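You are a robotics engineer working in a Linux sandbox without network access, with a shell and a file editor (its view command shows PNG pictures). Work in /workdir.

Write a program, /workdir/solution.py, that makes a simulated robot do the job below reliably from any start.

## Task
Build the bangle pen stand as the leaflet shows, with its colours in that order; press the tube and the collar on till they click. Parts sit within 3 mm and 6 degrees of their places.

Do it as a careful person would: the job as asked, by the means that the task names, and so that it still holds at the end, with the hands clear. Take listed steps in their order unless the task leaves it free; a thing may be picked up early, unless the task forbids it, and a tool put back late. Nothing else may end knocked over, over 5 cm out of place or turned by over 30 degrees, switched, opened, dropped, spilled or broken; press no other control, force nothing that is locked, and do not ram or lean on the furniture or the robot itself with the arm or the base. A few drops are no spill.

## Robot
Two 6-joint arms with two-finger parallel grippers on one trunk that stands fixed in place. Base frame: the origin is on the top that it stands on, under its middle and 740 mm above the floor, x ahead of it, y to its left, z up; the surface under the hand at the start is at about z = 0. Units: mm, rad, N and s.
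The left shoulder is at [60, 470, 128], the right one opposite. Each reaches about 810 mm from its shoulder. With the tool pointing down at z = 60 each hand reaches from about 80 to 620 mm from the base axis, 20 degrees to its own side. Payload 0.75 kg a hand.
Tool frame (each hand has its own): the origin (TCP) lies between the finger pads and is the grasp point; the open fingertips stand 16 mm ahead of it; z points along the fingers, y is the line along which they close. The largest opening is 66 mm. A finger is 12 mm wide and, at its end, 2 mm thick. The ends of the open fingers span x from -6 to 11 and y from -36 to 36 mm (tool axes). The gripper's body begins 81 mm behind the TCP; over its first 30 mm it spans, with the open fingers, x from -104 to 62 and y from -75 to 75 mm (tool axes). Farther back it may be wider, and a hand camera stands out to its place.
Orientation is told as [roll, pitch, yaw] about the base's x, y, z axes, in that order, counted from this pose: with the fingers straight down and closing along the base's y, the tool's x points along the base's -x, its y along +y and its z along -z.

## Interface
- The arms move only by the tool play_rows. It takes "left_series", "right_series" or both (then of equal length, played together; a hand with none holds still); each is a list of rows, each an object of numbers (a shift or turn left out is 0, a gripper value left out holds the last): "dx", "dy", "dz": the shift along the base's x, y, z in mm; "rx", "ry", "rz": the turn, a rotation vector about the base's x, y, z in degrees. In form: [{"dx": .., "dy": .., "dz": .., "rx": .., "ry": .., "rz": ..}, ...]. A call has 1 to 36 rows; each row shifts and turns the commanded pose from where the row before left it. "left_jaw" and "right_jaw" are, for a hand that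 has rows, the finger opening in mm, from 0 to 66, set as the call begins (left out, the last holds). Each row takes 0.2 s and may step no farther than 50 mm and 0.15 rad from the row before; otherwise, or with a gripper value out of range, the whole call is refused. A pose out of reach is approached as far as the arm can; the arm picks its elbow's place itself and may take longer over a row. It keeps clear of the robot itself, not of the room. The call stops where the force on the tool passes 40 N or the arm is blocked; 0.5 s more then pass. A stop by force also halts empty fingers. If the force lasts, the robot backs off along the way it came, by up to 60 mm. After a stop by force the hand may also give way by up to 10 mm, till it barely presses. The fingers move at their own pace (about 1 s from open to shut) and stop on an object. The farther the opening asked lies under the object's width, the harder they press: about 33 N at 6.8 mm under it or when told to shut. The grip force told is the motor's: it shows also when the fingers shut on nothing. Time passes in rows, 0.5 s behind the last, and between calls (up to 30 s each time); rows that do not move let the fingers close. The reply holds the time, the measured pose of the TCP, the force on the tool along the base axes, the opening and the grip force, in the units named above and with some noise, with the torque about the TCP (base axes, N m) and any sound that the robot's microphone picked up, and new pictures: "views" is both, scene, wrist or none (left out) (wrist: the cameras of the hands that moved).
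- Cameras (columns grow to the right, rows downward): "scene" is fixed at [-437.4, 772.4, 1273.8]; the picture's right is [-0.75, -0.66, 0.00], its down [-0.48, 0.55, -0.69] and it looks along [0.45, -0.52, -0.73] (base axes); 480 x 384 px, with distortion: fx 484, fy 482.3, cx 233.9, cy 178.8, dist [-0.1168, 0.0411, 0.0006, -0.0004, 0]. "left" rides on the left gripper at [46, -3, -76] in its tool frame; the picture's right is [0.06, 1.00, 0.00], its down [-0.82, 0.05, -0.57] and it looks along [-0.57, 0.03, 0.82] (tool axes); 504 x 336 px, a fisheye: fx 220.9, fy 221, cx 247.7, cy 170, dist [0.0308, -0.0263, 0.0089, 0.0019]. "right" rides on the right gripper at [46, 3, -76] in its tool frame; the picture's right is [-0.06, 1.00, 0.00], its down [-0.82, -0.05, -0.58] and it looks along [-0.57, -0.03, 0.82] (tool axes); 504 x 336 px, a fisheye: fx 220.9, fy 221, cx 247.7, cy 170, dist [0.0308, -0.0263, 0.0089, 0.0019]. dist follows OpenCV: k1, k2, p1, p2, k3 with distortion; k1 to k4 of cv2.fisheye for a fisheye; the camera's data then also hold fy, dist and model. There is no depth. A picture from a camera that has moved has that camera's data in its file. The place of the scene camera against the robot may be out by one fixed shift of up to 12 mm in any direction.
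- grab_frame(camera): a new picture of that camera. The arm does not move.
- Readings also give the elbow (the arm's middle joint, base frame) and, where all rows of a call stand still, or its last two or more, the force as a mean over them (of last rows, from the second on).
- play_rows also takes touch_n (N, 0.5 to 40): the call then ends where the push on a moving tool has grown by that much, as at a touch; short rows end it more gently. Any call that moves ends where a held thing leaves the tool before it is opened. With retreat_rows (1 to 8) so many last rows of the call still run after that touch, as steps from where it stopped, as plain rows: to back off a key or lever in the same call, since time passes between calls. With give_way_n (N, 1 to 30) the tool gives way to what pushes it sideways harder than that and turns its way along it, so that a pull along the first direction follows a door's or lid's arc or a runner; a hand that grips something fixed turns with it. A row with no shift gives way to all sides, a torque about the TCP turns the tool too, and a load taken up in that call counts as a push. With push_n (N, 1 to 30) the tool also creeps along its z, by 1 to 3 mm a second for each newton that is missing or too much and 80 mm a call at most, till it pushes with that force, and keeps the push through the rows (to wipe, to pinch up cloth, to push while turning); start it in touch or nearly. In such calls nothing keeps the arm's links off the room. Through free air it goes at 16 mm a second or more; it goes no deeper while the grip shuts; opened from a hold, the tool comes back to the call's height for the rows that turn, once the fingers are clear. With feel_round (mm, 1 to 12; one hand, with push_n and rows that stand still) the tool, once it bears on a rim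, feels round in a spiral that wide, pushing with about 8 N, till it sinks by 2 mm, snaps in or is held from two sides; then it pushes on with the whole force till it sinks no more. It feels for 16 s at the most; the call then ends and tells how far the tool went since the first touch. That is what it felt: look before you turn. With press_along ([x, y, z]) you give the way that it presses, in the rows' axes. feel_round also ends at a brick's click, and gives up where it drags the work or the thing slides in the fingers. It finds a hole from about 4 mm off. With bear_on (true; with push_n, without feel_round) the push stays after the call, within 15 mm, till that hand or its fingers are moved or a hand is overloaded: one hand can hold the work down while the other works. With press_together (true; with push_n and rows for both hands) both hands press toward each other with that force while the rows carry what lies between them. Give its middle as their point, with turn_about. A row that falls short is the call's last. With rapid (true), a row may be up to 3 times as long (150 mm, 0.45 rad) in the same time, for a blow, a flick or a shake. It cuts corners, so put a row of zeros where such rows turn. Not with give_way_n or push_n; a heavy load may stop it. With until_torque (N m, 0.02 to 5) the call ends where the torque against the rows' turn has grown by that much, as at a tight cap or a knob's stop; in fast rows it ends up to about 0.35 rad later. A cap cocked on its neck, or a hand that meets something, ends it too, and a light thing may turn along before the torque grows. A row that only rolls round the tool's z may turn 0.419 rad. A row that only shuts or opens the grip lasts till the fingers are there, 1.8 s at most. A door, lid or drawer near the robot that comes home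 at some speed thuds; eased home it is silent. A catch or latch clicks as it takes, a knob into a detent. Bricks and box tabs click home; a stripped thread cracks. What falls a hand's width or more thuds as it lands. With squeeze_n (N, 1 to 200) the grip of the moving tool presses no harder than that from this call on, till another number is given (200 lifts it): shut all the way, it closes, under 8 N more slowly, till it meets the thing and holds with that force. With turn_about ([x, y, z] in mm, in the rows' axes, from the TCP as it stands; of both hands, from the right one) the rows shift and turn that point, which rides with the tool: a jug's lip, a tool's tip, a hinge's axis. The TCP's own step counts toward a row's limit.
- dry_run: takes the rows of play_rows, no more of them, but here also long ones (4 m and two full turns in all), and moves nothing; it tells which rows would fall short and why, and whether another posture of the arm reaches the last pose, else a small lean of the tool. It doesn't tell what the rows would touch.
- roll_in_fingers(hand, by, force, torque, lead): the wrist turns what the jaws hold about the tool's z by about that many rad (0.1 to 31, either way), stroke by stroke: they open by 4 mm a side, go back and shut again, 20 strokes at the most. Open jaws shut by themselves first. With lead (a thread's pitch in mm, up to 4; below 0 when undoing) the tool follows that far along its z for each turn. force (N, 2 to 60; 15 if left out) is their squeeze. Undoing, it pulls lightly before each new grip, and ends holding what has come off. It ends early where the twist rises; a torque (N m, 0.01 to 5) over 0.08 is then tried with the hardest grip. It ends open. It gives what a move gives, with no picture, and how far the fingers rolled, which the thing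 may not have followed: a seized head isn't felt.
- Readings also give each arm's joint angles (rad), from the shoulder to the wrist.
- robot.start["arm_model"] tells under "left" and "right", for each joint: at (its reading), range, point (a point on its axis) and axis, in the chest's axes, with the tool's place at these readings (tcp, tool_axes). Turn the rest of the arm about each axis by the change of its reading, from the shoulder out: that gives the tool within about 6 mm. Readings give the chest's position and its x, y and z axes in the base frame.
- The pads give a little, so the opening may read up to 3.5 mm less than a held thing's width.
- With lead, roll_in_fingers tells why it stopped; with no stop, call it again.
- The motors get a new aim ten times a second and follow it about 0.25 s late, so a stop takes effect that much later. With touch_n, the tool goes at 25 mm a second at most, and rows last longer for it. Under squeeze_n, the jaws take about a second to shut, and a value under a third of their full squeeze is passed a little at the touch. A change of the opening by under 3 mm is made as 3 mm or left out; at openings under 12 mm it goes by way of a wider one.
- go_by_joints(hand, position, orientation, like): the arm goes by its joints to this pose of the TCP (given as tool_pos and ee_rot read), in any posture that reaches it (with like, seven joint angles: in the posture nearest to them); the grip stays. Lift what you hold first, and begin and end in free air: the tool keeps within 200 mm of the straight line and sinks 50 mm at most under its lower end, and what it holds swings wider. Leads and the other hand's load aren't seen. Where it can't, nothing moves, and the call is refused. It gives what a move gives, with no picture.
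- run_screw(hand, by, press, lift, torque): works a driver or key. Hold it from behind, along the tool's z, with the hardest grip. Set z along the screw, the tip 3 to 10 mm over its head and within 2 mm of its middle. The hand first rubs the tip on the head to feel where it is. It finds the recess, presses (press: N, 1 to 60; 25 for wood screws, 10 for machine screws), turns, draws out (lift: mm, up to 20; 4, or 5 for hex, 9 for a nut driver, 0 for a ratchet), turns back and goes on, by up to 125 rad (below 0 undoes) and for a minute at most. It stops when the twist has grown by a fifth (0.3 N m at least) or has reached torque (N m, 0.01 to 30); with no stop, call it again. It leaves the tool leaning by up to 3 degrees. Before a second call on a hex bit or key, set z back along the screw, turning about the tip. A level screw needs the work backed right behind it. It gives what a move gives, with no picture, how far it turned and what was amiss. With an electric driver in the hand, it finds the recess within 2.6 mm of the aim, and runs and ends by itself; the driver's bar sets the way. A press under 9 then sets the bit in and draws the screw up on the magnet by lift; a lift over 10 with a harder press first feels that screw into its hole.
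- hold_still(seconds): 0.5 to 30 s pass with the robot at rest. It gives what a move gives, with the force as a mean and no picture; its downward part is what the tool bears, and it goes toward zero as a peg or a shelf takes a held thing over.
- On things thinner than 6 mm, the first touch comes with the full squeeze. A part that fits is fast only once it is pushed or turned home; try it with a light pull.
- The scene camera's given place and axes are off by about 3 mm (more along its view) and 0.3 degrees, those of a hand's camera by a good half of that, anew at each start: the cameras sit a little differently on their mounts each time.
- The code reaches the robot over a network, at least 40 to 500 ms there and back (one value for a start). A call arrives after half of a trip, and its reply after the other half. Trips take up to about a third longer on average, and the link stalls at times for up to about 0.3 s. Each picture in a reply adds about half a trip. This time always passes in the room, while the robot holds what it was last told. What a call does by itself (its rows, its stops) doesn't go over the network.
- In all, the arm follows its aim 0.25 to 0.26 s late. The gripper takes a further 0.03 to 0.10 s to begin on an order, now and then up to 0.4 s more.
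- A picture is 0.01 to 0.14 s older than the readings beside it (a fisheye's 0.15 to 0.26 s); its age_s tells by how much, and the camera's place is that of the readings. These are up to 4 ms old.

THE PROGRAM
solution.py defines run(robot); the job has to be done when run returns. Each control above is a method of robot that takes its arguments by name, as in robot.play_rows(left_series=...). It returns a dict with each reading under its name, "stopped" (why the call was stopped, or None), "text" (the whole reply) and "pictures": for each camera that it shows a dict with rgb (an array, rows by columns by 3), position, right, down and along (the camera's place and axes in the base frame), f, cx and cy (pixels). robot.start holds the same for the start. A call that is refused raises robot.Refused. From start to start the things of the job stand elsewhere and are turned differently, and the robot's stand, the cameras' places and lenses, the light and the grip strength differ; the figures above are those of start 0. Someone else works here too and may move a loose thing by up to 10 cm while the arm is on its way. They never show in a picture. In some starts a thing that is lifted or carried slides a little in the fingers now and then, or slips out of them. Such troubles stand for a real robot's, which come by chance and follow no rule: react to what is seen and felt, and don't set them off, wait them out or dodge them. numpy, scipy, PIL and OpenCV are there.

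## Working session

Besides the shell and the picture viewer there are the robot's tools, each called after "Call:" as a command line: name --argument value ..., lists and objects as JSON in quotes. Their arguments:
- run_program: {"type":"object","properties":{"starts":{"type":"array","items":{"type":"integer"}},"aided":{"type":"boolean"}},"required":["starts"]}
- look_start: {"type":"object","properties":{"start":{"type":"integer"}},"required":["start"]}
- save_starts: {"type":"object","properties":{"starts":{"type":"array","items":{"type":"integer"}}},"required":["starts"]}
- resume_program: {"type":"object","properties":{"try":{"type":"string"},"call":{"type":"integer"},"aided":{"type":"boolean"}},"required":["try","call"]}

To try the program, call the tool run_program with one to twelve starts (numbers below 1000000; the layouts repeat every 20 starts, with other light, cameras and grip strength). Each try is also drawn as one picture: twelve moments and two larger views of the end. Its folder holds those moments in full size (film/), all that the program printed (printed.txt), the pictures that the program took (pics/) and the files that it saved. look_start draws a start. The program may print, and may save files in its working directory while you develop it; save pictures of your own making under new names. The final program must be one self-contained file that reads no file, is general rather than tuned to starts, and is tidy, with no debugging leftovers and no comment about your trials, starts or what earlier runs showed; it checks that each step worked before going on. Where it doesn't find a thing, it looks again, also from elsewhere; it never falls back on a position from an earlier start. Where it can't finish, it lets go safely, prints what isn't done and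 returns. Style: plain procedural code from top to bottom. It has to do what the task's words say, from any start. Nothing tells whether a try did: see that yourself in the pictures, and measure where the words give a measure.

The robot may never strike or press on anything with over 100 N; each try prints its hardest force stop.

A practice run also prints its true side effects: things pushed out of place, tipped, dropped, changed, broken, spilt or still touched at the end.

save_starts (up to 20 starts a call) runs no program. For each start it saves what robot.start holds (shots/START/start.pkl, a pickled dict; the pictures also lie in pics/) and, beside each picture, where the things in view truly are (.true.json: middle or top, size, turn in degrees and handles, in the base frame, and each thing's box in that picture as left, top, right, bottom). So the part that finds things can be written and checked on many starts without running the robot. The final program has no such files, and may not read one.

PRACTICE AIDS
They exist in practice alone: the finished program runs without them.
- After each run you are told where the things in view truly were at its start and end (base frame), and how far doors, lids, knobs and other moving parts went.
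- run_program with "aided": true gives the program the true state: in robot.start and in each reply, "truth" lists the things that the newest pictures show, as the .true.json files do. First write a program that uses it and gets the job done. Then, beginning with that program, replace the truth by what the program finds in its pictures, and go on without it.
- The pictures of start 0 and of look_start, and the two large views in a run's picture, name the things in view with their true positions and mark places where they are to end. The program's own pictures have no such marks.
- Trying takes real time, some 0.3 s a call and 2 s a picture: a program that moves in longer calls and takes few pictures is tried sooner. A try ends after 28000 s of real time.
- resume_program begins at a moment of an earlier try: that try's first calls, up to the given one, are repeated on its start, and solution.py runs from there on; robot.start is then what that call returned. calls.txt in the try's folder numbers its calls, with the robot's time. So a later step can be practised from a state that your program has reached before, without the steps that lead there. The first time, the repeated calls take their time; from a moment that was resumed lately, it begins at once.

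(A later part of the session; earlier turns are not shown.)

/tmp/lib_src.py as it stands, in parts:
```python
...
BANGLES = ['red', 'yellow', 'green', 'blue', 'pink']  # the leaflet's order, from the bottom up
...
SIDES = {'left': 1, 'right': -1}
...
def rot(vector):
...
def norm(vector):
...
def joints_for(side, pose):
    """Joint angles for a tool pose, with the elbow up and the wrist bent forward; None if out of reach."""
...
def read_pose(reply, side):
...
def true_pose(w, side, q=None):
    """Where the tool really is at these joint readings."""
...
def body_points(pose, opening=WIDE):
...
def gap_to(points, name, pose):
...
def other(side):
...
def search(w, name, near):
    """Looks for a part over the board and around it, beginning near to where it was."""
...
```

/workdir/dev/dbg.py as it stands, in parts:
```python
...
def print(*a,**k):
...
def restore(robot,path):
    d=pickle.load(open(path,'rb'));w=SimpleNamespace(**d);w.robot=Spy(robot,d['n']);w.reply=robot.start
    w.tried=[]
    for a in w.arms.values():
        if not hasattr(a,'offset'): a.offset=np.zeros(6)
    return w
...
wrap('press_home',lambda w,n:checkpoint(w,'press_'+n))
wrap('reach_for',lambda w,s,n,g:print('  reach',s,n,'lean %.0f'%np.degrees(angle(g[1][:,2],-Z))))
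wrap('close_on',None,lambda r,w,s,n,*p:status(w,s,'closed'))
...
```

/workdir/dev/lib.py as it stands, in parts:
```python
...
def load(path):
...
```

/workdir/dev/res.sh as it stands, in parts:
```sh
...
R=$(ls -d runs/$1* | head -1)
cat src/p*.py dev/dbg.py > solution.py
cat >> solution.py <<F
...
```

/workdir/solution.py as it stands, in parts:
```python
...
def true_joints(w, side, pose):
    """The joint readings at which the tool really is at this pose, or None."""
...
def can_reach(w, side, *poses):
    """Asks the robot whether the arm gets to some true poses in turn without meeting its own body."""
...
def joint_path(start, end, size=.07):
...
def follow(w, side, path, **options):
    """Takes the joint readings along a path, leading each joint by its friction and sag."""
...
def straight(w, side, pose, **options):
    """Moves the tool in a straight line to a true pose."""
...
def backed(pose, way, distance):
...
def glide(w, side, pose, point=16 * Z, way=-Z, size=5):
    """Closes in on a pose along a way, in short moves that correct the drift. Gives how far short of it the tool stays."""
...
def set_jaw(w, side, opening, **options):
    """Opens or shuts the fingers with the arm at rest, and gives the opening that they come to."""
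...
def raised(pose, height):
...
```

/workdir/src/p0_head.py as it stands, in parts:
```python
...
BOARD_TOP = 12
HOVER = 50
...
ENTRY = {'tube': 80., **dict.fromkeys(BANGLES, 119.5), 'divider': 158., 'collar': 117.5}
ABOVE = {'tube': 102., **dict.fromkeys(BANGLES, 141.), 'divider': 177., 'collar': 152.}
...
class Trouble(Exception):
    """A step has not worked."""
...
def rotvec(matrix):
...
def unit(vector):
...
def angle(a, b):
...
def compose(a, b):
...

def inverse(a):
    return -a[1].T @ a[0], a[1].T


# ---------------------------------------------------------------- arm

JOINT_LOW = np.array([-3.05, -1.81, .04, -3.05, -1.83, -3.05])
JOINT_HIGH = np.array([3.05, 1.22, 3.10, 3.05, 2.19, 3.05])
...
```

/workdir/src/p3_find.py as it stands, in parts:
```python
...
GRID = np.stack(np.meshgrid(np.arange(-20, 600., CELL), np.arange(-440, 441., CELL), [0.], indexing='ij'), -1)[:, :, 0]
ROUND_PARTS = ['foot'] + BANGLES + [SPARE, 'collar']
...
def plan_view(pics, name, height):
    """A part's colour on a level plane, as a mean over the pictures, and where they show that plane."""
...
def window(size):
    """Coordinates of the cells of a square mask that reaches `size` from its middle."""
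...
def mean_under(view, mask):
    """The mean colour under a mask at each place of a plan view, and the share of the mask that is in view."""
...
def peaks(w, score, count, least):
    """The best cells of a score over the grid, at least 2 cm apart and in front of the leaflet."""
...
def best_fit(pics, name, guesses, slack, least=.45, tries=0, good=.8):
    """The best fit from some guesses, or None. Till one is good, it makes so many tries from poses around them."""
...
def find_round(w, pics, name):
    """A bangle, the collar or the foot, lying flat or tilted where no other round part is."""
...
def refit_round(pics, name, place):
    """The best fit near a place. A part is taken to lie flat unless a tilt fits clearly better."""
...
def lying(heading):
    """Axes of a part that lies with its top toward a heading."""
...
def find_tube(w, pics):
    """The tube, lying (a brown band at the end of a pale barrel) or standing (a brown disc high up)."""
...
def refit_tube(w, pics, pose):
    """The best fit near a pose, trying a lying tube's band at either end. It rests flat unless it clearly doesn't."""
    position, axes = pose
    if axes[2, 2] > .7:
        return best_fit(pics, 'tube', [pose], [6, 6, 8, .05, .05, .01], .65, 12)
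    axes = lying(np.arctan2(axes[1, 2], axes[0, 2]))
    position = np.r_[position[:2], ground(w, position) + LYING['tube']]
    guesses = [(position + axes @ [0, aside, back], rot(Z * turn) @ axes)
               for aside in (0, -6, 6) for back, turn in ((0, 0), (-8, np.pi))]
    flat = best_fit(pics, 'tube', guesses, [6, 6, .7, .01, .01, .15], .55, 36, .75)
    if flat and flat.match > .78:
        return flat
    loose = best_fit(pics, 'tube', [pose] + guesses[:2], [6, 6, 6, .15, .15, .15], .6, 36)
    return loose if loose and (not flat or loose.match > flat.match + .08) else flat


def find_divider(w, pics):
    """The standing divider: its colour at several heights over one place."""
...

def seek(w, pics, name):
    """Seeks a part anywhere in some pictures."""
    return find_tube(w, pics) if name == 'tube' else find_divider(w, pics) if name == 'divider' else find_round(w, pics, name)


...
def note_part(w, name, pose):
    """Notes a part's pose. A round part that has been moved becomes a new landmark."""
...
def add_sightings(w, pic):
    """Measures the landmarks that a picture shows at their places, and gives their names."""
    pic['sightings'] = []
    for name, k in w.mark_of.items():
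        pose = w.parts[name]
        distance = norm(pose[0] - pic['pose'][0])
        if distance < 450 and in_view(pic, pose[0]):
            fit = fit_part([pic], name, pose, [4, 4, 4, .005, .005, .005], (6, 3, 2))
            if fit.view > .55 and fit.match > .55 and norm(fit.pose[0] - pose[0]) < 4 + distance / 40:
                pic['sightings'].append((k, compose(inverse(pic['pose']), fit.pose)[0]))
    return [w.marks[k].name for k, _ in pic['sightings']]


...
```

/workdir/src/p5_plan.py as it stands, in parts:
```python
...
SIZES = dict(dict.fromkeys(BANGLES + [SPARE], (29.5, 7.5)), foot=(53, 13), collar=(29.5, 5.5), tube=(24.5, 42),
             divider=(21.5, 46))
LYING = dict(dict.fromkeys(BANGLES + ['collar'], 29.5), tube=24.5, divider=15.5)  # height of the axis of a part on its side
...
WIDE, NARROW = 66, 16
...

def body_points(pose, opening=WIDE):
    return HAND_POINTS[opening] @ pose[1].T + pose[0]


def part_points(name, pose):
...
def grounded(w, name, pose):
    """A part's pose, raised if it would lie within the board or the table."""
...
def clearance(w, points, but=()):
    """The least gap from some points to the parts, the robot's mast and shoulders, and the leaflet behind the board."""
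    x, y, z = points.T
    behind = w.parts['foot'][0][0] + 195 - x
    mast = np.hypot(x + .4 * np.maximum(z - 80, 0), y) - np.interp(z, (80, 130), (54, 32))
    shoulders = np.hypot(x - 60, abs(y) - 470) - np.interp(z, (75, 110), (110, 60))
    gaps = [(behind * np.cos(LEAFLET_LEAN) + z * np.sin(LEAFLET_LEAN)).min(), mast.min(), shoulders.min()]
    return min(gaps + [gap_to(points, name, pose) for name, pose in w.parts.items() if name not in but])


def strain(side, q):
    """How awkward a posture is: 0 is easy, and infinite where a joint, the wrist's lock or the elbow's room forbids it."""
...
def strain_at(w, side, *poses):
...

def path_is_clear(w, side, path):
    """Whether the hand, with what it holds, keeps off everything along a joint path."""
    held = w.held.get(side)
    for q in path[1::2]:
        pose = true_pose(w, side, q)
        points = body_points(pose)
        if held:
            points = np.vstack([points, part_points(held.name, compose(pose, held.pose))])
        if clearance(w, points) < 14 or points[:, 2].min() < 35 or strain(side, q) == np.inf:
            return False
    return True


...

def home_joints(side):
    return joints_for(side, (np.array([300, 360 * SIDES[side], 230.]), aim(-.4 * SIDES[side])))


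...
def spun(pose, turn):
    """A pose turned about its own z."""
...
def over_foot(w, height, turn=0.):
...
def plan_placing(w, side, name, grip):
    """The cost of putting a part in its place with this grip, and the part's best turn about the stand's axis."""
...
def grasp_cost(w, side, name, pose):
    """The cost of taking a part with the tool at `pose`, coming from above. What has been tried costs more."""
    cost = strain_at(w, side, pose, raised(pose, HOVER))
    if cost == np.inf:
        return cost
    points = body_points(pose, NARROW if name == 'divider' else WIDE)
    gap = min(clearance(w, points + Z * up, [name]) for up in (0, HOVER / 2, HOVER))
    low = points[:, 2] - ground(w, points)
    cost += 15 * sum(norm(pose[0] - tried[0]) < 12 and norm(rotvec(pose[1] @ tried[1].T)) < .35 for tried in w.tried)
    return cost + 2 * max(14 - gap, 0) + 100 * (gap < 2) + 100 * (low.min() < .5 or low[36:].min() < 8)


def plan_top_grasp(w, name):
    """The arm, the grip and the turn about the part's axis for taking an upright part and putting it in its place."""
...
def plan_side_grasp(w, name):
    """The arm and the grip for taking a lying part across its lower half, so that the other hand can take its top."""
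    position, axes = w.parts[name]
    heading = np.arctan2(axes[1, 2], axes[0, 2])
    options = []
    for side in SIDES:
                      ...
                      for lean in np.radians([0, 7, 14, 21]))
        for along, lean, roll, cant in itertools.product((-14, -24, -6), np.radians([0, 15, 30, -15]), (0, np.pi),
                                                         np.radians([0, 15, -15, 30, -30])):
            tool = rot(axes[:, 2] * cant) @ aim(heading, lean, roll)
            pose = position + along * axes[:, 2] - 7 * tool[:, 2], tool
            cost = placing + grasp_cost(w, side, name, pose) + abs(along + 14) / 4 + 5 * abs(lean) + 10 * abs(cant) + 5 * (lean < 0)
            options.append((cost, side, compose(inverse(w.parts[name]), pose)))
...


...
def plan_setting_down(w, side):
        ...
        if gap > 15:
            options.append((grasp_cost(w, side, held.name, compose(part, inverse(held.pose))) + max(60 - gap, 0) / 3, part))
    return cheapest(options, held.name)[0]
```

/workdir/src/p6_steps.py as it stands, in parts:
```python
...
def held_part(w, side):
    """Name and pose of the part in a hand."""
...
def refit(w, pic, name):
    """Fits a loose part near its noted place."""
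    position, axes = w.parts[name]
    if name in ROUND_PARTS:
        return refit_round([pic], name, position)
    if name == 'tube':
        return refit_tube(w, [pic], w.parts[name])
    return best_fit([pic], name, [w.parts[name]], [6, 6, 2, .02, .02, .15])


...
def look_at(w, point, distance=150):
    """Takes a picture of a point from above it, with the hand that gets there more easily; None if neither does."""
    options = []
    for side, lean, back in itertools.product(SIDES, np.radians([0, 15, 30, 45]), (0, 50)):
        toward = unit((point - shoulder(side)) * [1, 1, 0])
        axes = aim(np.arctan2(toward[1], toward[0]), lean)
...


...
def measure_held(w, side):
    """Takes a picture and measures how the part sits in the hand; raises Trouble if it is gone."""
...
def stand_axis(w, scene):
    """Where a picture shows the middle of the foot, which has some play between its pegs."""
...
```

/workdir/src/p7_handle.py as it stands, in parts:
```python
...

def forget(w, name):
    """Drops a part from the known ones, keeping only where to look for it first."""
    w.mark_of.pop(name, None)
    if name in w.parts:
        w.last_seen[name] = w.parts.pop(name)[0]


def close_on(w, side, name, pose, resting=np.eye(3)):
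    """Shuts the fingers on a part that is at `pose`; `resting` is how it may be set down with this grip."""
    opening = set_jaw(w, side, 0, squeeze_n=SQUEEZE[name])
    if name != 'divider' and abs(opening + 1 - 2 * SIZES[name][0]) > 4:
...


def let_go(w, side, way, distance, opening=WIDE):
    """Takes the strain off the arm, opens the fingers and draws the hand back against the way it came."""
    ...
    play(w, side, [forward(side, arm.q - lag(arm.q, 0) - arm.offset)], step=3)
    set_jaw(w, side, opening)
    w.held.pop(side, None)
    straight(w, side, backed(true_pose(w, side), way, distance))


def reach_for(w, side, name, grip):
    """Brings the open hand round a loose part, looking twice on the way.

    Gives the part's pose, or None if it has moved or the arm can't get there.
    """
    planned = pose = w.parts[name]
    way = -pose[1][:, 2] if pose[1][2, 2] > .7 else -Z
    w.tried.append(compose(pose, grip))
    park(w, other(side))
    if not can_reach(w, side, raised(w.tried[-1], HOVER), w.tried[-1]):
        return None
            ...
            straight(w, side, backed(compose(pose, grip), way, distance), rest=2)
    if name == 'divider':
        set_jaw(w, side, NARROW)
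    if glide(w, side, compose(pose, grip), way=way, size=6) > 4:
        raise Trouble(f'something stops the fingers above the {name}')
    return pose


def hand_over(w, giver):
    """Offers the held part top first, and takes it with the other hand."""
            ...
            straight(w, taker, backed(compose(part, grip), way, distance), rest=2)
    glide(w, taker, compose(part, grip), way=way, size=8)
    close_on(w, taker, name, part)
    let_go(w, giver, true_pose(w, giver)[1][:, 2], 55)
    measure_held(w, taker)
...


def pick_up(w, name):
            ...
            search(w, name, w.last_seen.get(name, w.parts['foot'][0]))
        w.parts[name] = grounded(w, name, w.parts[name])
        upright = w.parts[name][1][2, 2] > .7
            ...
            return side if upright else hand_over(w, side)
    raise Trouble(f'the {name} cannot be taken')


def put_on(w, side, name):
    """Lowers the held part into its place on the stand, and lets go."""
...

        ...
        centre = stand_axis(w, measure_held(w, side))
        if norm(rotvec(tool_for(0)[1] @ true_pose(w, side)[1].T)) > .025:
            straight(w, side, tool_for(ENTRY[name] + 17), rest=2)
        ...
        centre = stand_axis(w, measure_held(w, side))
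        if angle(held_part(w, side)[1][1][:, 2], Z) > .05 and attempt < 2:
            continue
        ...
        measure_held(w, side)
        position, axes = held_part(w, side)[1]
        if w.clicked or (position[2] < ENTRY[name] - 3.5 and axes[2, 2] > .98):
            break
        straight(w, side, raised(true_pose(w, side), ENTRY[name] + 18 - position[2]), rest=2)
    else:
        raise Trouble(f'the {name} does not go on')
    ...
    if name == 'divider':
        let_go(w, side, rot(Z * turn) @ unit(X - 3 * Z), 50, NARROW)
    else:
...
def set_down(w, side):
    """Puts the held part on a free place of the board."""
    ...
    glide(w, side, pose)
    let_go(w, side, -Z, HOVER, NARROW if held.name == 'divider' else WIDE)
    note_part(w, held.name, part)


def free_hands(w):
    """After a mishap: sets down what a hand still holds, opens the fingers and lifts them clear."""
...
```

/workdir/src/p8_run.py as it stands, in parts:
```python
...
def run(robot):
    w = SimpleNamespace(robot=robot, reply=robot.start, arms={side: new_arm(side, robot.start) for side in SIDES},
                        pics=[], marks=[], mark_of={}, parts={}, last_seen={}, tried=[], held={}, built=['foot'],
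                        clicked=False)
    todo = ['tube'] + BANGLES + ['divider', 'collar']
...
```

View /workdir/m.png

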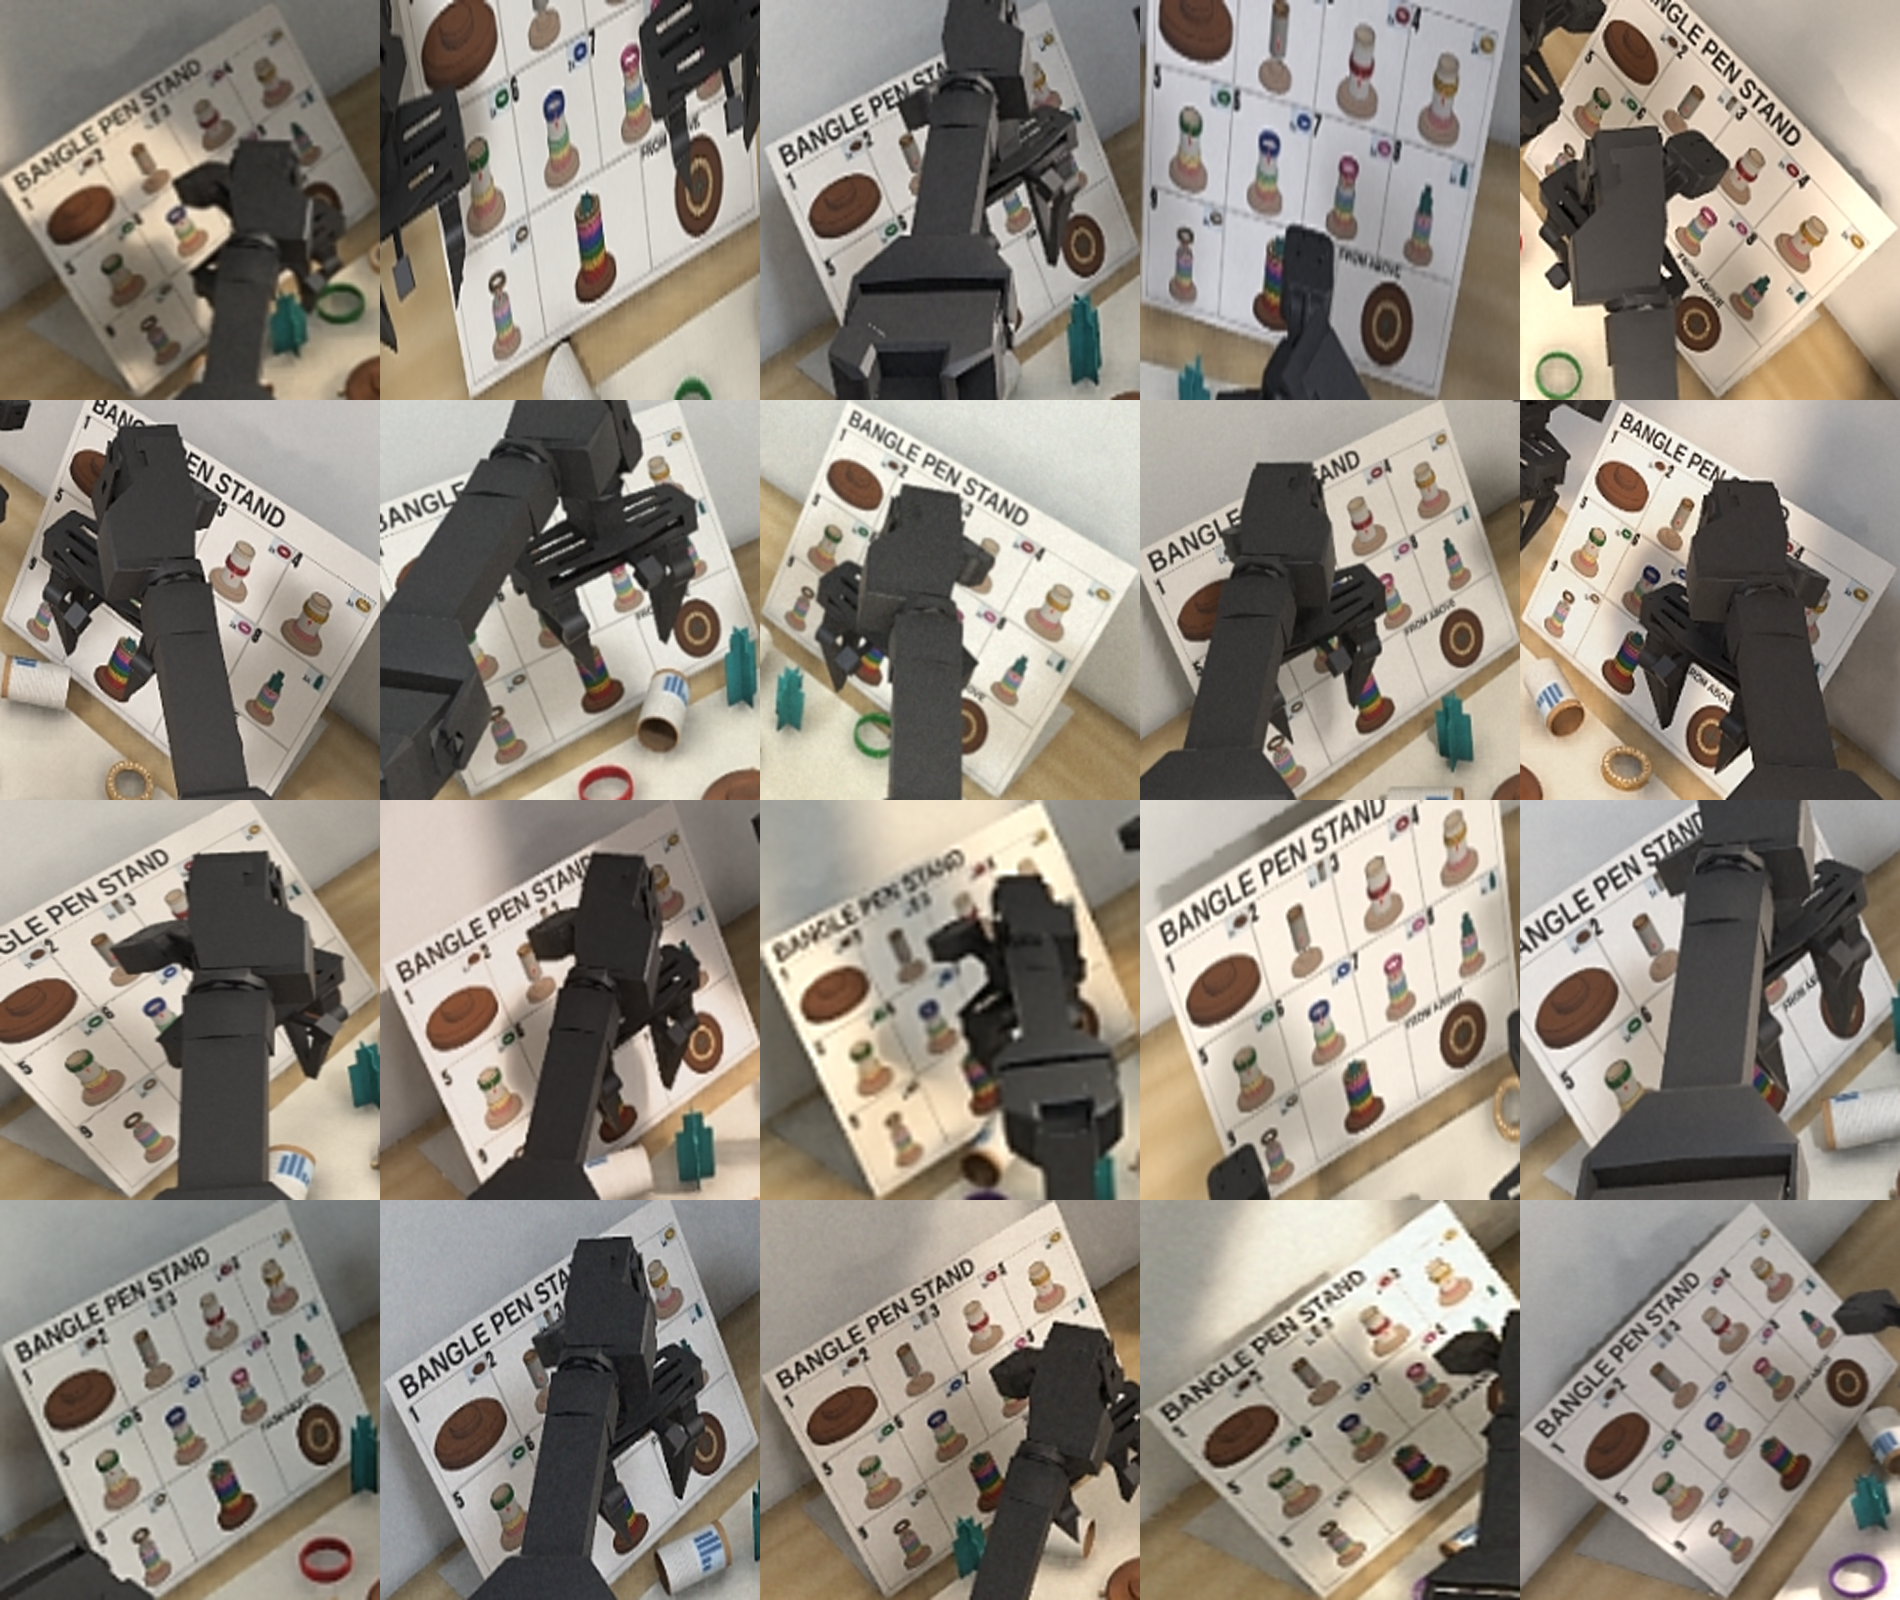

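```bash
cd /workdir && cat > dev/s23.py <<'E'
from lib import *
import re
for d in sorted(sum((glob.glob(f'/workdir/runs/{a}*/log.pkl') for a in sys.argv[1:]),[])):
    w=load(d);out=[];last={}
    for n,k,kw,r in w.log:
        if k!='play_rows': continue
        for s in SIDES:
            if not(r[s+'_grip_force']>5 and r[s+'_width']<62): last.pop(s,None);continue
            q=joints_for(s,read_pose(r,s))
            if q is None: continue
            P=true_pose(w,s,q)
            T=[t for t in r.get('truth') or [] if any(c in t['name'] for c in BANGLES+['tube','divider','collar']) and norm(np.array(t['centre'])-P[0])<62]
            if not T: continue
            if s in last: T=[t for t in T if t['name']==last[s][0]]
            if not T: continue
            t=min(T,key=lambda t:norm(np.array(t['centre'])-P[0]-13*P[1][:,2]))
            loc=(np.array(t['centre'])-P[0])@P[1]
            if s in last:
                dd=loc-last[s][1]
                if norm(dd)>3.8 and last[s][3]<9: out.append(f"{t['name'].split()[0 if 'silk' in t['name'] else 1]}#{last[s][3]} z{last[s][2]:.0f}>{t['centre'][2]:.0f} d{dd.round().astype(int)}")
                last[s]=(t['name'],loc,t['centre'][2],last[s][3]+1)
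            else: last[s]=(t['name'],loc,t['centre'][2],0)
    print(d.split('/')[-2][9:],*out,sep=' | ')
E
python3 dev/s23.py 024 027 028 029 2>&1 | cut -c1-330
```

```text
134 | blue#2 z72>135 d[-4  0  5]
135
137
139 | tube#2 z89>170 d[14  2  6] | tube#4 z174>97 d[2 0 5] | divider#2 z110>211 d[-1  8  0] | collar#2 z70>155 d[0 4 1]
122 | tube#2 z89>170 d[-4  4  0]
123 | tube#2 z90>124 d[ 6 -1 -1] | tube#4 z120>101 d[ 1 17 -4] | yellow#2 z58>139 d[-5  4 -1] | pink#2 z66>137 d[ 2 -1  4] | collar#2 z71>151 d[13  4  1]
124 | tube#2 z88>137 d[ 5 -1 -3] | yellow#2 z66>139 d[5 4 0]
125 | tube#4 z122>102 d[ 3 -2 -1] | yellow#2 z68>140 d[-5  3  1] | blue#2 z71>133 d[-1 -1  4] | divider#2 z113>178 d[-5  0 -2]
126 | tube#2 z90>132 d[-5 -4 -2] | tube#4 z129>104 d[-4  8 -4] | red#2 z72>149 d[-3 -2 -2] | pink#2 z69>142 d[5 3 3]
127 | green#2 z71>145 d[ 2 -4  0]
127 | green#2 z72>143 d[ 1 -4  0] | divider#3 z217>172 d[1 0 4]
128 | tube#2 z90>166 d[0 1 4]
129 | tube#1 z86>126 d[-5  3  0] | tube#5 z122>103 d[ 0 -6 -3] | red#2 z72>139 d[ 7  7 -1] | green#4 z138>133 d[0 0 4] | pink#2 z70>142 d[ 2  4 -2]
130 | tube#2 z89>126 d[ 5 -3 -5] | yellow#2 z68>140 d[-5  0 -3]
131
132 | tube#2 z88>129 d[-2 13  4] | tube#5 z126>100 d[7 2 1] | blue#2 z70>138 d[4 1 3] | divider#2 z111>173 d[-4 -1  1]
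140 | tube#2 z89>127 d[-2  4  2] | divider#2 z106>176 d[-1  5 -1]
141 | tube#2 z92>128 d[-4  5 -2] | tube#5 z125>104 d[ 2 -6 -1] | yellow#2 z59>140 d[ 0 -8  0] | pink#2 z57>140 d[-1  6  0] | collar#2 z70>150 d[ 2 -3 -1]
142 | tube#2 z88>197 d[ 0 -4 -4] | tube#8 z99>89 d[1 0 4]
143 | tube#2 z90>127 d[ 6 -1 -1] | tube#5 z122>102 d[ 6 -1 -3] | yellow#2 z58>141 d[-3  3 -1] | pink#2 z67>139 d[ 5 -2  2] | collar#2 z72>149 d[12  2  2]
144 | tube#2 z87>136 d[ 4  1 -3] | tube#5 z122>100 d[-1 -3 -3] | yellow#2 z68>138 d[4 6 0]
155
```

```bash
cd /workdir && cat > dev/s24.py <<'E'
import sys,glob,re,numpy as np
for run in sorted(sum((glob.glob(f'/workdir/runs/{a}*/log.txt') for a in sys.argv[1:]),[])):
    last=None;out=[];k=0
    for l in open(run):
        if 'closed' in l: last=None;k=0
        m=re.search(r'\[(\d+)\] held (\w) (\w+) \[(.*?)\] ax\[(.*?)\] m([\d.]+)',l)
        if m:
            p=np.array((m[4]+' '+m[5]).split(),float)
            if last is not None and last[0]==m[2]+m[3]:
                d=p-last[1]
                if np.linalg.norm(d[:3])>3 or np.linalg.norm(d[3:])>6: out.append(f'{m[3]}#{k} {last[1][[0,2]].round().astype(int)}>{p[[0,2]].round().astype(int)} {np.linalg.norm(d[3:]):.0f}deg m{last[2]},{m[6]}')
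            elif m[3] not in('tube','divider') and np.linalg.norm(p[:3]-[0,0,13])>4: out.append(f'{m[3]}#0 {p[[0,2]].round().astype(int)}')
            last=m[2]+m[3],p,m[6];k+=1
    if out: print(run.split('/')[-2][9:],*out,sep=' | ')
E
python3 dev/s24.py 022 023 024 027 028 029 2>&1 | cut -c1-330
```

```text
113 | tube#1 [13  1]>[16  3] 0deg m0.82,0.83 | tube#1 [ 3 38]>[ 4 41] 2deg m0.91,0.92 | red#3 [-1 12]>[-1  8] 7deg m0.85,0.61 | yellow#3 [ 0 12]>[0 9] 6deg m0.69,0.57 | blue#3 [ 1 12]>[2 7] 6deg m0.79,0.62 | divider#1 [-14  45]>[-16  48] 0deg m0.73,0.96
114 | yellow#3 [-1 11]>[-1  2] 9deg m0.66,0.56 | blue#3 [ 1 12]>[2 6] 7deg m0.75,0.58
116 | blue#3 [ 0 12]>[0 8] 7deg m0.80,0.60
119 | blue#3 [ 0 12]>[0 8] 5deg m0.84,0.63
121 | pink#3 [-1 13]>[-1 14] 7deg m0.76,0.60
134 | blue#1 [ 0 13]>[-1 16] 4deg m0.82,0.87 | divider#1 [-12  44]>[-15  47] 2deg m0.80,0.85
135 | blue#3 [ 1 16]>[ 1 15] 11deg m0.91,0.74 | blue#4 [ 1 15]>[ 1 15] 11deg m0.74,0.86 | blue#6 [ 0 16]>[ 1 15] 10deg m0.87,0.68
137 | divider#3 [-8 48]>[-9 42] 2deg m0.86,0.65
139 | yellow#3 [ 0 14]>[1 6] 7deg m0.64,0.58
122 | red#3 [-1 12]>[-1  8] 8deg m0.80,0.60 | yellow#3 [ 0 13]>[0 9] 4deg m0.76,0.60 | blue#3 [-2 12]>[-2  8] 6deg m0.78,0.62
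123 | divider#1 [-7 48]>[-8 52] 0deg m0.81,0.93 | divider#3 [-8 52]>[-8 49] 1deg m0.95,0.82
124 | yellow#3 [ 4 13]>[ 5 12] 7deg m0.88,0.76 | pink#3 [ 0 14]>[ 1 11] 8deg m0.86,0.57
125 | yellow#1 [ 0 11]>[-2 12] 1deg m0.69,0.63 | yellow#3 [-2 12]>[-1  7] 4deg m0.60,0.61 | blue#1 [ 0 14]>[ 0 17] 4deg m0.73,0.74 | blue#3 [ 0 17]>[ 0 10] 10deg m0.69,0.59 | divider#1 [-12  51]>[-14  50] 1deg m0.75,0.82
126 | yellow#3 [ 0 12]>[0 9] 6deg m0.77,0.59 | divider#1 [-3 46]>[-4 50] 0deg m0.90,0.89 | divider#3 [-4 50]>[-4 47] 1deg m0.98,0.90
127 | divider#1 [-13  46]>[-13  50] 3deg m0.73,0.88
127 | divider#1 [-13  45]>[-12  51] 4deg m0.79,0.94
128 | yellow#0 [-1  9] | yellow#3 [-2 10]>[-2  5] 4deg m0.67,0.53
129 | red#3 [-3 13]>[-2  6] 8deg m0.77,0.63 | green#2 [ 0 14]>[ 1 18] 3deg m0.63,0.65
131 | blue#3 [ 1 12]>[1 8] 5deg m0.84,0.61
132 | yellow#3 [ 0 12]>[0 7] 6deg m0.71,0.62 | divider#1 [-14  47]>[-15  50] 1deg m0.78,0.88
140 | green#0 [ 2 10] | blue#3 [ 0 11]>[-1  5] 7deg m0.78,0.60
141 | red#3 [ 0 12]>[ 0 10] 8deg m0.80,0.56 | blue#3 [-1 12]>[0 6] 6deg m0.77,0.59
142 | tube#2 [ 0 37]>[ 1 41] 2deg m0.96,0.98 | yellow#3 [ 1 14]>[2 5] 5deg m0.78,0.57
144 | yellow#3 [ 0 13]>[ 2 12] 25deg m0.88,0.61 | yellow#4 [ 2 12]>[ 0 13] 25deg m0.61,0.82 | yellow#6 [ 0 13]>[ 1 12] 6deg m0.86,0.69
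155 | pink#0 [-1 18] | pink#3 [-2 18]>[-1 17] 9deg m0.87,0.70
```

```bash
cd /workdir && cat dev/lib.py && cat > dev/s25.py <<'E'
from lib import *
# gap between the giver's hand and the tube along the real parking path
for d in sorted(sum((glob.glob(f'/workdir/runs/{a}*/log.pkl') for a in sys.argv[1:]),[])):
    w=load(d);L={n:(k,kw,r) for n,k,kw,r in w.log};out=[]
    for nt in w.notes:
        n=nt[1]
        if nt[3]!='tube' or n+1 not in L or L[n+1][0]!='play_rows': continue
        s='left' if 'left_series' in L[n][1] else 'right';g=other(s)
        rows=L[n+1][1].get(g+'_series')
        if not rows or g+'_jaw' in L[n+1][1]: continue
        p=read_pose(L[n][2],g);gaps=[]
        for r in rows:
            if r: p=(p[0]+[r['dx'],r['dy'],r['dz']],rot(np.radians([r['rx'],r['ry'],r['rz']]))@p[1])
            gaps.append(gap_to(body_points(true_pose(w,g,joints_for(g,p))),'tube',nt[5]))
        out.append(round(min(gaps)))
    print(d.split('/')[-2][9:],*out,end=' | ')
E
python3 dev/s25.py 024 027 028 029 030
```

```text
import sys,pickle,glob,time,os
src=''.join(open(f).read() for f in sorted(glob.glob('/workdir/src/p*.py')))
open('/tmp/lib_src.py','w').write(src)
exec(compile(src,'/tmp/lib_src.py','exec'))
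from montage import montage
np.set_printoptions(precision=2,suppress=True,linewidth=190)
def truth_of(L):
    T={}
    for t in L:
        for n in list(COLOURS):
            if (n+' silk' in t['name']) or (n in('tube','divider','collar','foot') and n in t['name']): T[n]=t
    return T
def true_pos(t): return np.array([t['centre'][0],t['centre'][1],(sum(t['foot_top_z'])/2+t['centre'][2])/2],float)
def draw(pic,items,scale=2,crop=None):
    im=cv2.resize(np.ascontiguousarray(pic['rgb'][:,:,::-1].astype(np.uint8)),None,fx=scale,fy=scale,interpolation=cv2.INTER_CUBIC)
    for it in items:
        name,pose=it[:2];col=it[2] if len(it)>2 else (0,255,0)
        sh=SHAPES[name] if isinstance(name,str) else name
        P=outline(sh,compose(inverse(pose),pic['pose'])[0])[0]
        for u in pixels(pic,P@pose[1].T+pose[0]): cv2.circle(im,tuple(np.round(((u+.5)*scale-.5)*16).astype(int)),10,col,-1,cv2.LINE_AA,4)
    if crop is not None:
        u=(pixels(pic,crop[0])*scale).astype(int);r=int(crop[1]*scale)
        im=np.pad(im,((r+400,r+400),(r+400,r+400),(0,0)))[u[1]+400:u[1]+400+2*r,u[0]+400:u[0]+400+2*r]
    return im[::-1,::-1].copy()
def load(path):
    d=pickle.load(open(path,'rb'));w=SimpleNamespace(**d)
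    return w
def revive(w,p):
    "rebuild a full picture from a slim one"
    tool=forward(p['side'],p['q']);P,R=compose(tool,p['mount'])
    raw=dict(p['lens'],rgb=p['rgb'],position=P,right=R[:,0],down=R[:,1],along=R[:,2])
    e=Rotation.from_matrix(tool[1]@DOWN.T).as_euler('xyz')
    s=p['side'];pic=read_picture(w,s,{'pictures':{s:raw},s+'_tool_pos':tool[0],s+'_ee_rot':e,s+'_width':p['opening']})
    return pic
def crop(pic,centre,r,scale,pts=(),cols=((0,255,0),(0,0,255),(255,0,0),(0,255,255))):
    u=pixels(pic,centre).round().astype(int)
    im=np.pad(pic['rgb'][:,:,::-1].astype(np.uint8),((200,200),(200,200),(0,0)))[u[1]+200-r:u[1]+200+r,u[0]+200-r:u[0]+200+r]
    im=cv2.resize(np.ascontiguousarray(im),None,fx=scale,fy=scale,interpolation=cv2.INTER_CUBIC)
    for P,c in zip(pts,cols):
        for v in pixels(pic,P): cv2.circle(im,tuple(np.round(((v-u+r+.5)*scale-.5)*16).astype(int)),18,c,-1,cv2.LINE_AA,4)
    return im[::-1,::-1].copy()
134 38 | 135 32 | 137 18 | 139 33 | 122 29 | 123 31 | 124 40 | 125 33 | 126 24 | 127 41 | 127 42 | 128 31 | 129 22 | 130 44 | 131 43 | 132 36 | 140 30 | 141 30 | 142 32 | 143 33 | 144 38 | 155 34 | 145 | 146 | 147 47 | 148 29 -6 | 
```

```bash
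cd /workdir && python3 - <<'E'
import sys;sys.path.insert(0,'dev')
from lib import *
w=load('/workdir/runs/030_start148/log.pkl')
for n,k,kw,r in w.log:
    if n>=96: print(n,joints_for('right',read_pose(r,'right')),r['right_joint angles'])
# least elbow angle in nominal runs
for d in sorted(glob.glob('/workdir/runs/02[4789]*/log.pkl')):
    w=load(d);print(d.split('/')[-2][9:],'%.2f'%min(r[s+'_joint angles'][3] for n,k,kw,r in w.log if k=='play_rows' for s in SIDES),end=' | ')
E
```

```text
96 [1.2  0.8  0.42 0.02 1.89 0.04] [1.197, 0.796, 0.0, 0.421, 0.017, 1.892, 0.035]
97 [1.26 0.86 0.61 0.32 1.32 2.57] [1.255, 0.86, 0.0, 0.614, 0.326, 1.321, 2.566]
98 [1.26 0.86 0.73 0.34 1.22 2.53] [1.255, 0.859, 0.0, 0.733, 0.337, 1.222, 2.525]
99 [1.26 0.88 0.66 0.34 1.25 2.54] [1.255, 0.878, 0.0, 0.66, 0.337, 1.25, 2.538]
100 [1.26 0.94 0.5  0.31 1.38 2.57] [1.257, 0.939, 0.0, 0.503, 0.314, 1.381, 2.569]
101 [1.26 0.95 0.48 0.32 1.39 2.57] [1.257, 0.948, 0.0, 0.482, 0.314, 1.393, 2.571]
134 0.66 | 135 0.55 | 137 0.69 | 139 0.52 | 122 0.64 | 123 0.58 | 124 0.58 | 125 0.64 | 126 0.52 | 127 0.77 | 127 0.77 | 128 0.61 | 129 0.67 | 130 0.84 | 131 0.72 | 132 0.67 | 140 0.65 | 141 0.69 | 142 0.67 | 143 0.58 | 144 0.58 | 155 0.39 | 
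```

```bash
cd /workdir && cp -r src src_v1 && python3 - <<'E'
def sub(p,*pairs):
    s=open(p).read()
    for a,b in pairs:
        assert s.count(a)==1,(p,a,s.count(a))
        s=s.replace(a,b)
    open(p,'w').write(s)
s=open('src/p5_plan.py').read()
old=s[s.index('def path_is_clear'):s.index('def home_joints')]
sub('src/p5_plan.py',(old,'''def crowding(w, side, path):
    """How much too near the hand, with what it holds, comes to anything along a joint path; 0 if the way is clear."""
    total, held = 0, w.held.get(side)
    for q in path:
        pose = true_pose(w, side, q)
        points = body_points(pose)
        if held:
            points = np.vstack([points, part_points(held.name, compose(pose, held.pose))])
        gaps = [clearance(w, points), points[:, 2].min() - 21]
        if other(side) in w.held:
            gaps.append(gap_to(points, *held_part(w, other(side))))
        total += max(14 - min(gaps), 0) ** 2 + 20 * (strain(side, q) == np.inf)
    return total


def travel(w, side, pose, **options):
    """Goes to a true pose: straight up, across by the joints at a height where the way is clear, and straight down."""
    start, end = true_pose(w, side), true_joints(w, side, pose)
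    if end is None:
        raise Trouble('a place is out of reach')
    near = norm(pose[0] - start[0]) < 60 and norm(rotvec(pose[1] @ start[1].T)) < .6
    paths = []
    for back, height in itertools.product((0, 50), (0, 140, 170, 200, 250)[not near:]):
        columns = [[raised(p, up) for up in np.linspace(0, max(height - p[0][2], 0), 5)]
                   for p in (backed(start, start[1][:, 2], back), pose)]
        rise, sink = ([q for q in (true_joints(w, side, p) for p in column) if strain(side, q) < np.inf] for column in columns)
        corners = [w.arms[side].q] + rise + ([home_joints(side)] if height > 200 else []) + sink[::-1] + [end]
        path = np.vstack([joint_path(a, b) for a, b in zip(corners, corners[1:]) if abs(a - b).max() > 1e-4] or [end])
        paths.append((crowding(w, side, path[1:-2]), path))
        if paths[-1][0] == 0:
            break
    follow(w, side, min(paths, key=lambda option: option[0])[1], **options)


'''),
("""    behind = w.parts['foot'][0][0] + 195 - x
""","""    behind = max(pose[0][0] + (195 if name == 'foot' else SIZES[name][0] + 5) for name, pose in w.parts.items()) - x
"""),
("""def body_points(pose, opening=WIDE):""","""def opening_for(name):
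    \"\"\"How far the fingers are open next to a part: the divider is held by one vane.\"\"\"
    return NARROW if name == 'divider' else WIDE


def body_points(pose, opening=WIDE):"""),
("""    points = body_points(pose, NARROW if name == 'divider' else WIDE)""","""    points = body_points(pose, opening_for(name))"""),
("""    options = []
    for side in SIDES:
        placing = min(""","""    short, cants = (23, [45, -45]) if name == 'divider' else (7, [0, 15, -15, 30, -30])
    options = []
    for side in SIDES:
        placing = min("""),
("""(0, np.pi),
                                                         np.radians([0, 15, -15, 30, -30])):""","""(0, np.pi), np.radians(cants)):"""),
("position + along * axes[:, 2] - 7 * tool[:, 2], tool","position + along * axes[:, 2] - short * tool[:, 2], tool"),
("options.append((grasp_cost(w, side, held.name, compose(part, inverse(held.pose))) + max(60 - gap, 0) / 3, part))",
 "options.append((grasp_cost(w, side, held.name, compose(part, inverse(held.pose))) + max(50 - gap, 0) / 15, part))"),
("""    \"\"\"The arm, the grip and the turn about the part's axis for taking an upright part and putting it in its place.\"\"\"""",
 """    \"\"\"The arm and the grip for taking a part by its top and putting it in its place.\"\"\""""),
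)
sub('src/p3_find.py',("""def seek(w, pics, name):
    \"\"\"Seeks a part anywhere in some pictures.\"\"\"
    return find_tube(w, pics) if name == 'tube' else find_divider(w, pics) if name == 'divider' else find_round(w, pics, name)
""","""def find_fallen(w, pics, name):
    \"\"\"A ring that stands on its edge, or the divider lying on two of its vanes.\"\"\"
    score = mean_under(plan_view(pics, name, BOARD_TOP + LYING[name]), np.hypot(*window(18)) < 18)[0]
    guesses = [grounded(w, name, spun((GRID[cell], lying(heading)), np.pi / 4))
               for cell in peaks(w, score, 1, .35) for heading in np.radians(range(0, 360, 20))]
    return best_fit(pics, name, guesses, [10, 10, 2, .03, .03, .2], .6, 18)


def seek(w, pics, name):
    \"\"\"Seeks a part anywhere in some pictures. It is taken to have fallen over only where that fits clearly better.\"\"\"
    if name == 'tube':
        return find_tube(w, pics)
    fit = find_divider(w, pics) if name == 'divider' else find_round(w, pics, name)
    if name in w.tumbled and not (fit and fit.match > .85):
        fallen = find_fallen(w, pics, name)
        if fallen and (not fit or fallen.match > fit.match + .08):
            return fallen
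    return fit
"""))
sub('src/p6_steps.py',("""    position, axes = w.parts[name]
    if name in ROUND_PARTS:
        return refit_round([pic], name, position)
    if name == 'tube':
        return refit_tube(w, [pic], w.parts[name])
    return best_fit([pic], name, [w.parts[name]], [6, 6, 2, .02, .02, .15])
""","""    pose = w.parts[name]
    if name == 'tube':
        return refit_tube(w, [pic], pose)
    if name in ROUND_PARTS and is_upright(pose):
        return refit_round([pic], name, pose[0])
    return best_fit([pic], name, [pose], [6, 6, 2, .02, .02, .15])
"""))
sub('src/p0_head.py',("""def inverse(a):
    return -a[1].T @ a[0], a[1].T
""","""def inverse(a):
    return -a[1].T @ a[0], a[1].T


def is_upright(pose):
    return pose[1][2, 2] > .7
"""))
s=open('src/p7_handle.py').read()
sub('src/p7_handle.py',
("""def let_go(w, side, way, distance, opening=WIDE):""","""def let_go(w, side, way, distance):"""),
("""    set_jaw(w, side, opening)
    w.held.pop(side, None)
""","""    set_jaw(w, side, opening_for(w.held.pop(side).name))
"""),
("""def close_on(w, side, name, pose, resting=np.eye(3)):
    \"\"\"Shuts the fingers on a part that is at `pose`; `resting` is how it may be set down with this grip.\"\"\"
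""","""def close_on(w, side, name, pose, grip, way, resting=np.eye(3)):
    \"\"\"Closes in on a part at `pose` and shuts the fingers on it; `resting` is how it may be set down with this grip.\"\"\"
    if opening_for(name) < WIDE:
        set_jaw(w, side, opening_for(name))
    if glide(w, side, compose(pose, grip), way=way, size=6) > 5:
        raise Trouble(f'something stops the fingers short of the {name}')
"""),
("""    \"\"\"Brings the open hand round a loose part, looking twice on the way.

    Gives the part's pose, or None if it has moved or the arm can't get there.
    \"\"\"
    planned = pose = w.parts[name]
    way = -pose[1][:, 2] if pose[1][2, 2] > .7 else -Z
    w.tried.append(compose(pose, grip))
""","""    \"\"\"Brings the open hand up to a loose part, looking twice on the way.

    Gives the part's pose, or None if it has moved or the arm can't get there.
    \"\"\"
    planned = pose = w.parts[name]
    w.tried.append(compose(pose, grip))
"""),
("def reach_for(w, side, name, grip):","def reach_for(w, side, name, grip, way):"),
("can_reach(w, side, raised(w.tried[-1], HOVER), w.tried[-1])","can_reach(w, side, backed(w.tried[-1], way, HOVER), w.tried[-1])"),
("""    if name == 'divider':
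        set_jaw(w, side, NARROW)
    if glide(w, side, compose(pose, grip), way=way, size=6) > 4:
        raise Trouble(f'something stops the fingers above the {name}')
""",""),
("""    glide(w, taker, compose(part, grip), way=way, size=8)
    close_on(w, taker, name, part)
""","""    close_on(w, taker, name, part, grip, way)
"""),
(s[s.index("        w.parts[name] = grounded(w, name, w.parts[name])"):s.index("    raise Trouble(f'the {name} cannot be taken')")],
"""        pose = w.parts[name] = grounded(w, name, w.parts[name])
        by_top = is_upright(pose) or name in ROUND_PARTS
        side, grip = plan_top_grasp(w, name) if by_top else plan_side_grasp(w, name)
        way = -pose[1][:, 2] if is_upright(pose) else compose(pose, grip)[1][:, 2] if name == 'divider' else -Z
        pose = reach_for(w, side, name, grip, way)
        if pose:
            close_on(w, side, name, pose, grip, way, np.eye(3) if by_top else pose[1])
            forget(w, name)
            straight(w, side, raised(true_pose(w, side), HOVER), rest=2)
            measure_held(w, side)
            return side if by_top else hand_over(w, side)
"""),
(s[s.index("def put_on"):s.index("        if norm(rotvec(tool_for(0)[1]")],
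'''def bring_above(w, side):
    """Takes the held part upright above the stand, and gives its turn about the stand's axis."""
    held = w.held[side]
    cost, turn = plan_placing(w, side, held.name, inverse(held.pose))
    if cost >= 100:
        raise Trouble(f'the {held.name} is held awkwardly')
    travel(w, side, compose(over_foot(w, ABOVE[held.name], turn), inverse(held.pose)), rest=2)
    return turn


def put_on(w, side, name):
    """Lowers the held part into its place on the stand, and lets go."""
    held, turn = w.held[side], bring_above(w, side)

    def tilt():
        return angle(held_part(w, side)[1][1][:, 2], Z)

    def tool_for(height):
        return compose((np.r_[centre, height], rot(Z * turn)), inverse(held.pose))

    def lower_to(height, size):
        glide(w, side, tool_for(height), held.pose[0] - SIZES[name][1] * held.pose[1][:, 2], size=size)

    for attempt in range(8):
        centre = stand_axis(w, measure_held(w, side))
        if tilt() > .25:
            turn = bring_above(w, side)
            continue
'''),
("        if angle(held_part(w, side)[1][1][:, 2], Z) > .05 and attempt < 2:","        if tilt() > .05 and attempt < 2:"),
("""        position, axes = held_part(w, side)[1]
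        if w.clicked or (position[2] < ENTRY[name] - 3.5 and axes[2, 2] > .98):
            break
        straight(w, side, raised(true_pose(w, side), ENTRY[name] + 18 - position[2]), rest=2)
""","""        height = held_part(w, side)[1][0][2]
        if w.clicked or (height < ENTRY[name] - 3.5 and tilt() < .2):
            break
        straight(w, side, raised(true_pose(w, side), ENTRY[name] + 18 - height), rest=2)
"""),
("unit(X - 3 * Z), 50, NARROW)","unit(X - 3 * Z), 50)"),
("let_go(w, side, -Z, HOVER, NARROW if held.name == 'divider' else WIDE)\n    note_part(w, held.name, part)","note_part(w, held.name, part)\n    let_go(w, side, -Z, HOVER)"),
(s[s.index("def free_hands"):],'''def lift_to(w, side, height):
    """Lifts the tool straight up to some height, or as far as the arm gets."""
    pose = true_pose(w, side)
    for up in np.arange(height - pose[0][2], 5, -15):
        if strain_at(w, side, raised(pose, up)) < np.inf:
            straight(w, side, raised(pose, up))
            break


def free_hands(w):
    """After a mishap: sets down what a hand still holds, opens the fingers and lifts them clear."""
    for side in sorted(SIDES, key=lambda side: side in w.held):
        if side in w.held:
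            name, pose = held_part(w, side)
            w.last_seen[name] = pose[0]
            try:
                measure_held(w, side)
                lift_to(w, side, 200)
                set_down(w, side)
            except Trouble as trouble:
                print(f'{name}: {trouble}')
                w.held.pop(side, None)
        if w.arms[side].opening < WIDE - 3:
            set_jaw(w, side, WIDE)
        lift_to(w, side, 160)
'''))
sub('src/p8_run.py',("""        forget(w, name)
        free_hands(w)
""","""        forget(w, name)
        w.tumbled.add(name)
        free_hands(w)
"""),("tried=[], held={}, built=['foot'],\n                        clicked=False)","tried=[], held={}, built=['foot'],\n                        tumbled=set(), clicked=False)"))
sub('dev/dbg.py',("lambda w,s,n,g:print('  reach'","lambda w,s,n,g,way:print('  reach'"),("    w.tried=[]\n","    w.tried=[];w.tumbled=getattr(w,'tumbled',set())\n"))
E
sed -i 's/axes\[2, 2\] > .7:/is_upright(pose):/' src/p3_find.py; cat src/p*.py dev/dbg.py dev/inject.py > solution.py && python3 -c "import solution"; grep -n "\.7" src/p3_find.py src/p5_plan.py src/p7_handle.py | grep "2, 2"
```

```text
(no output)
```

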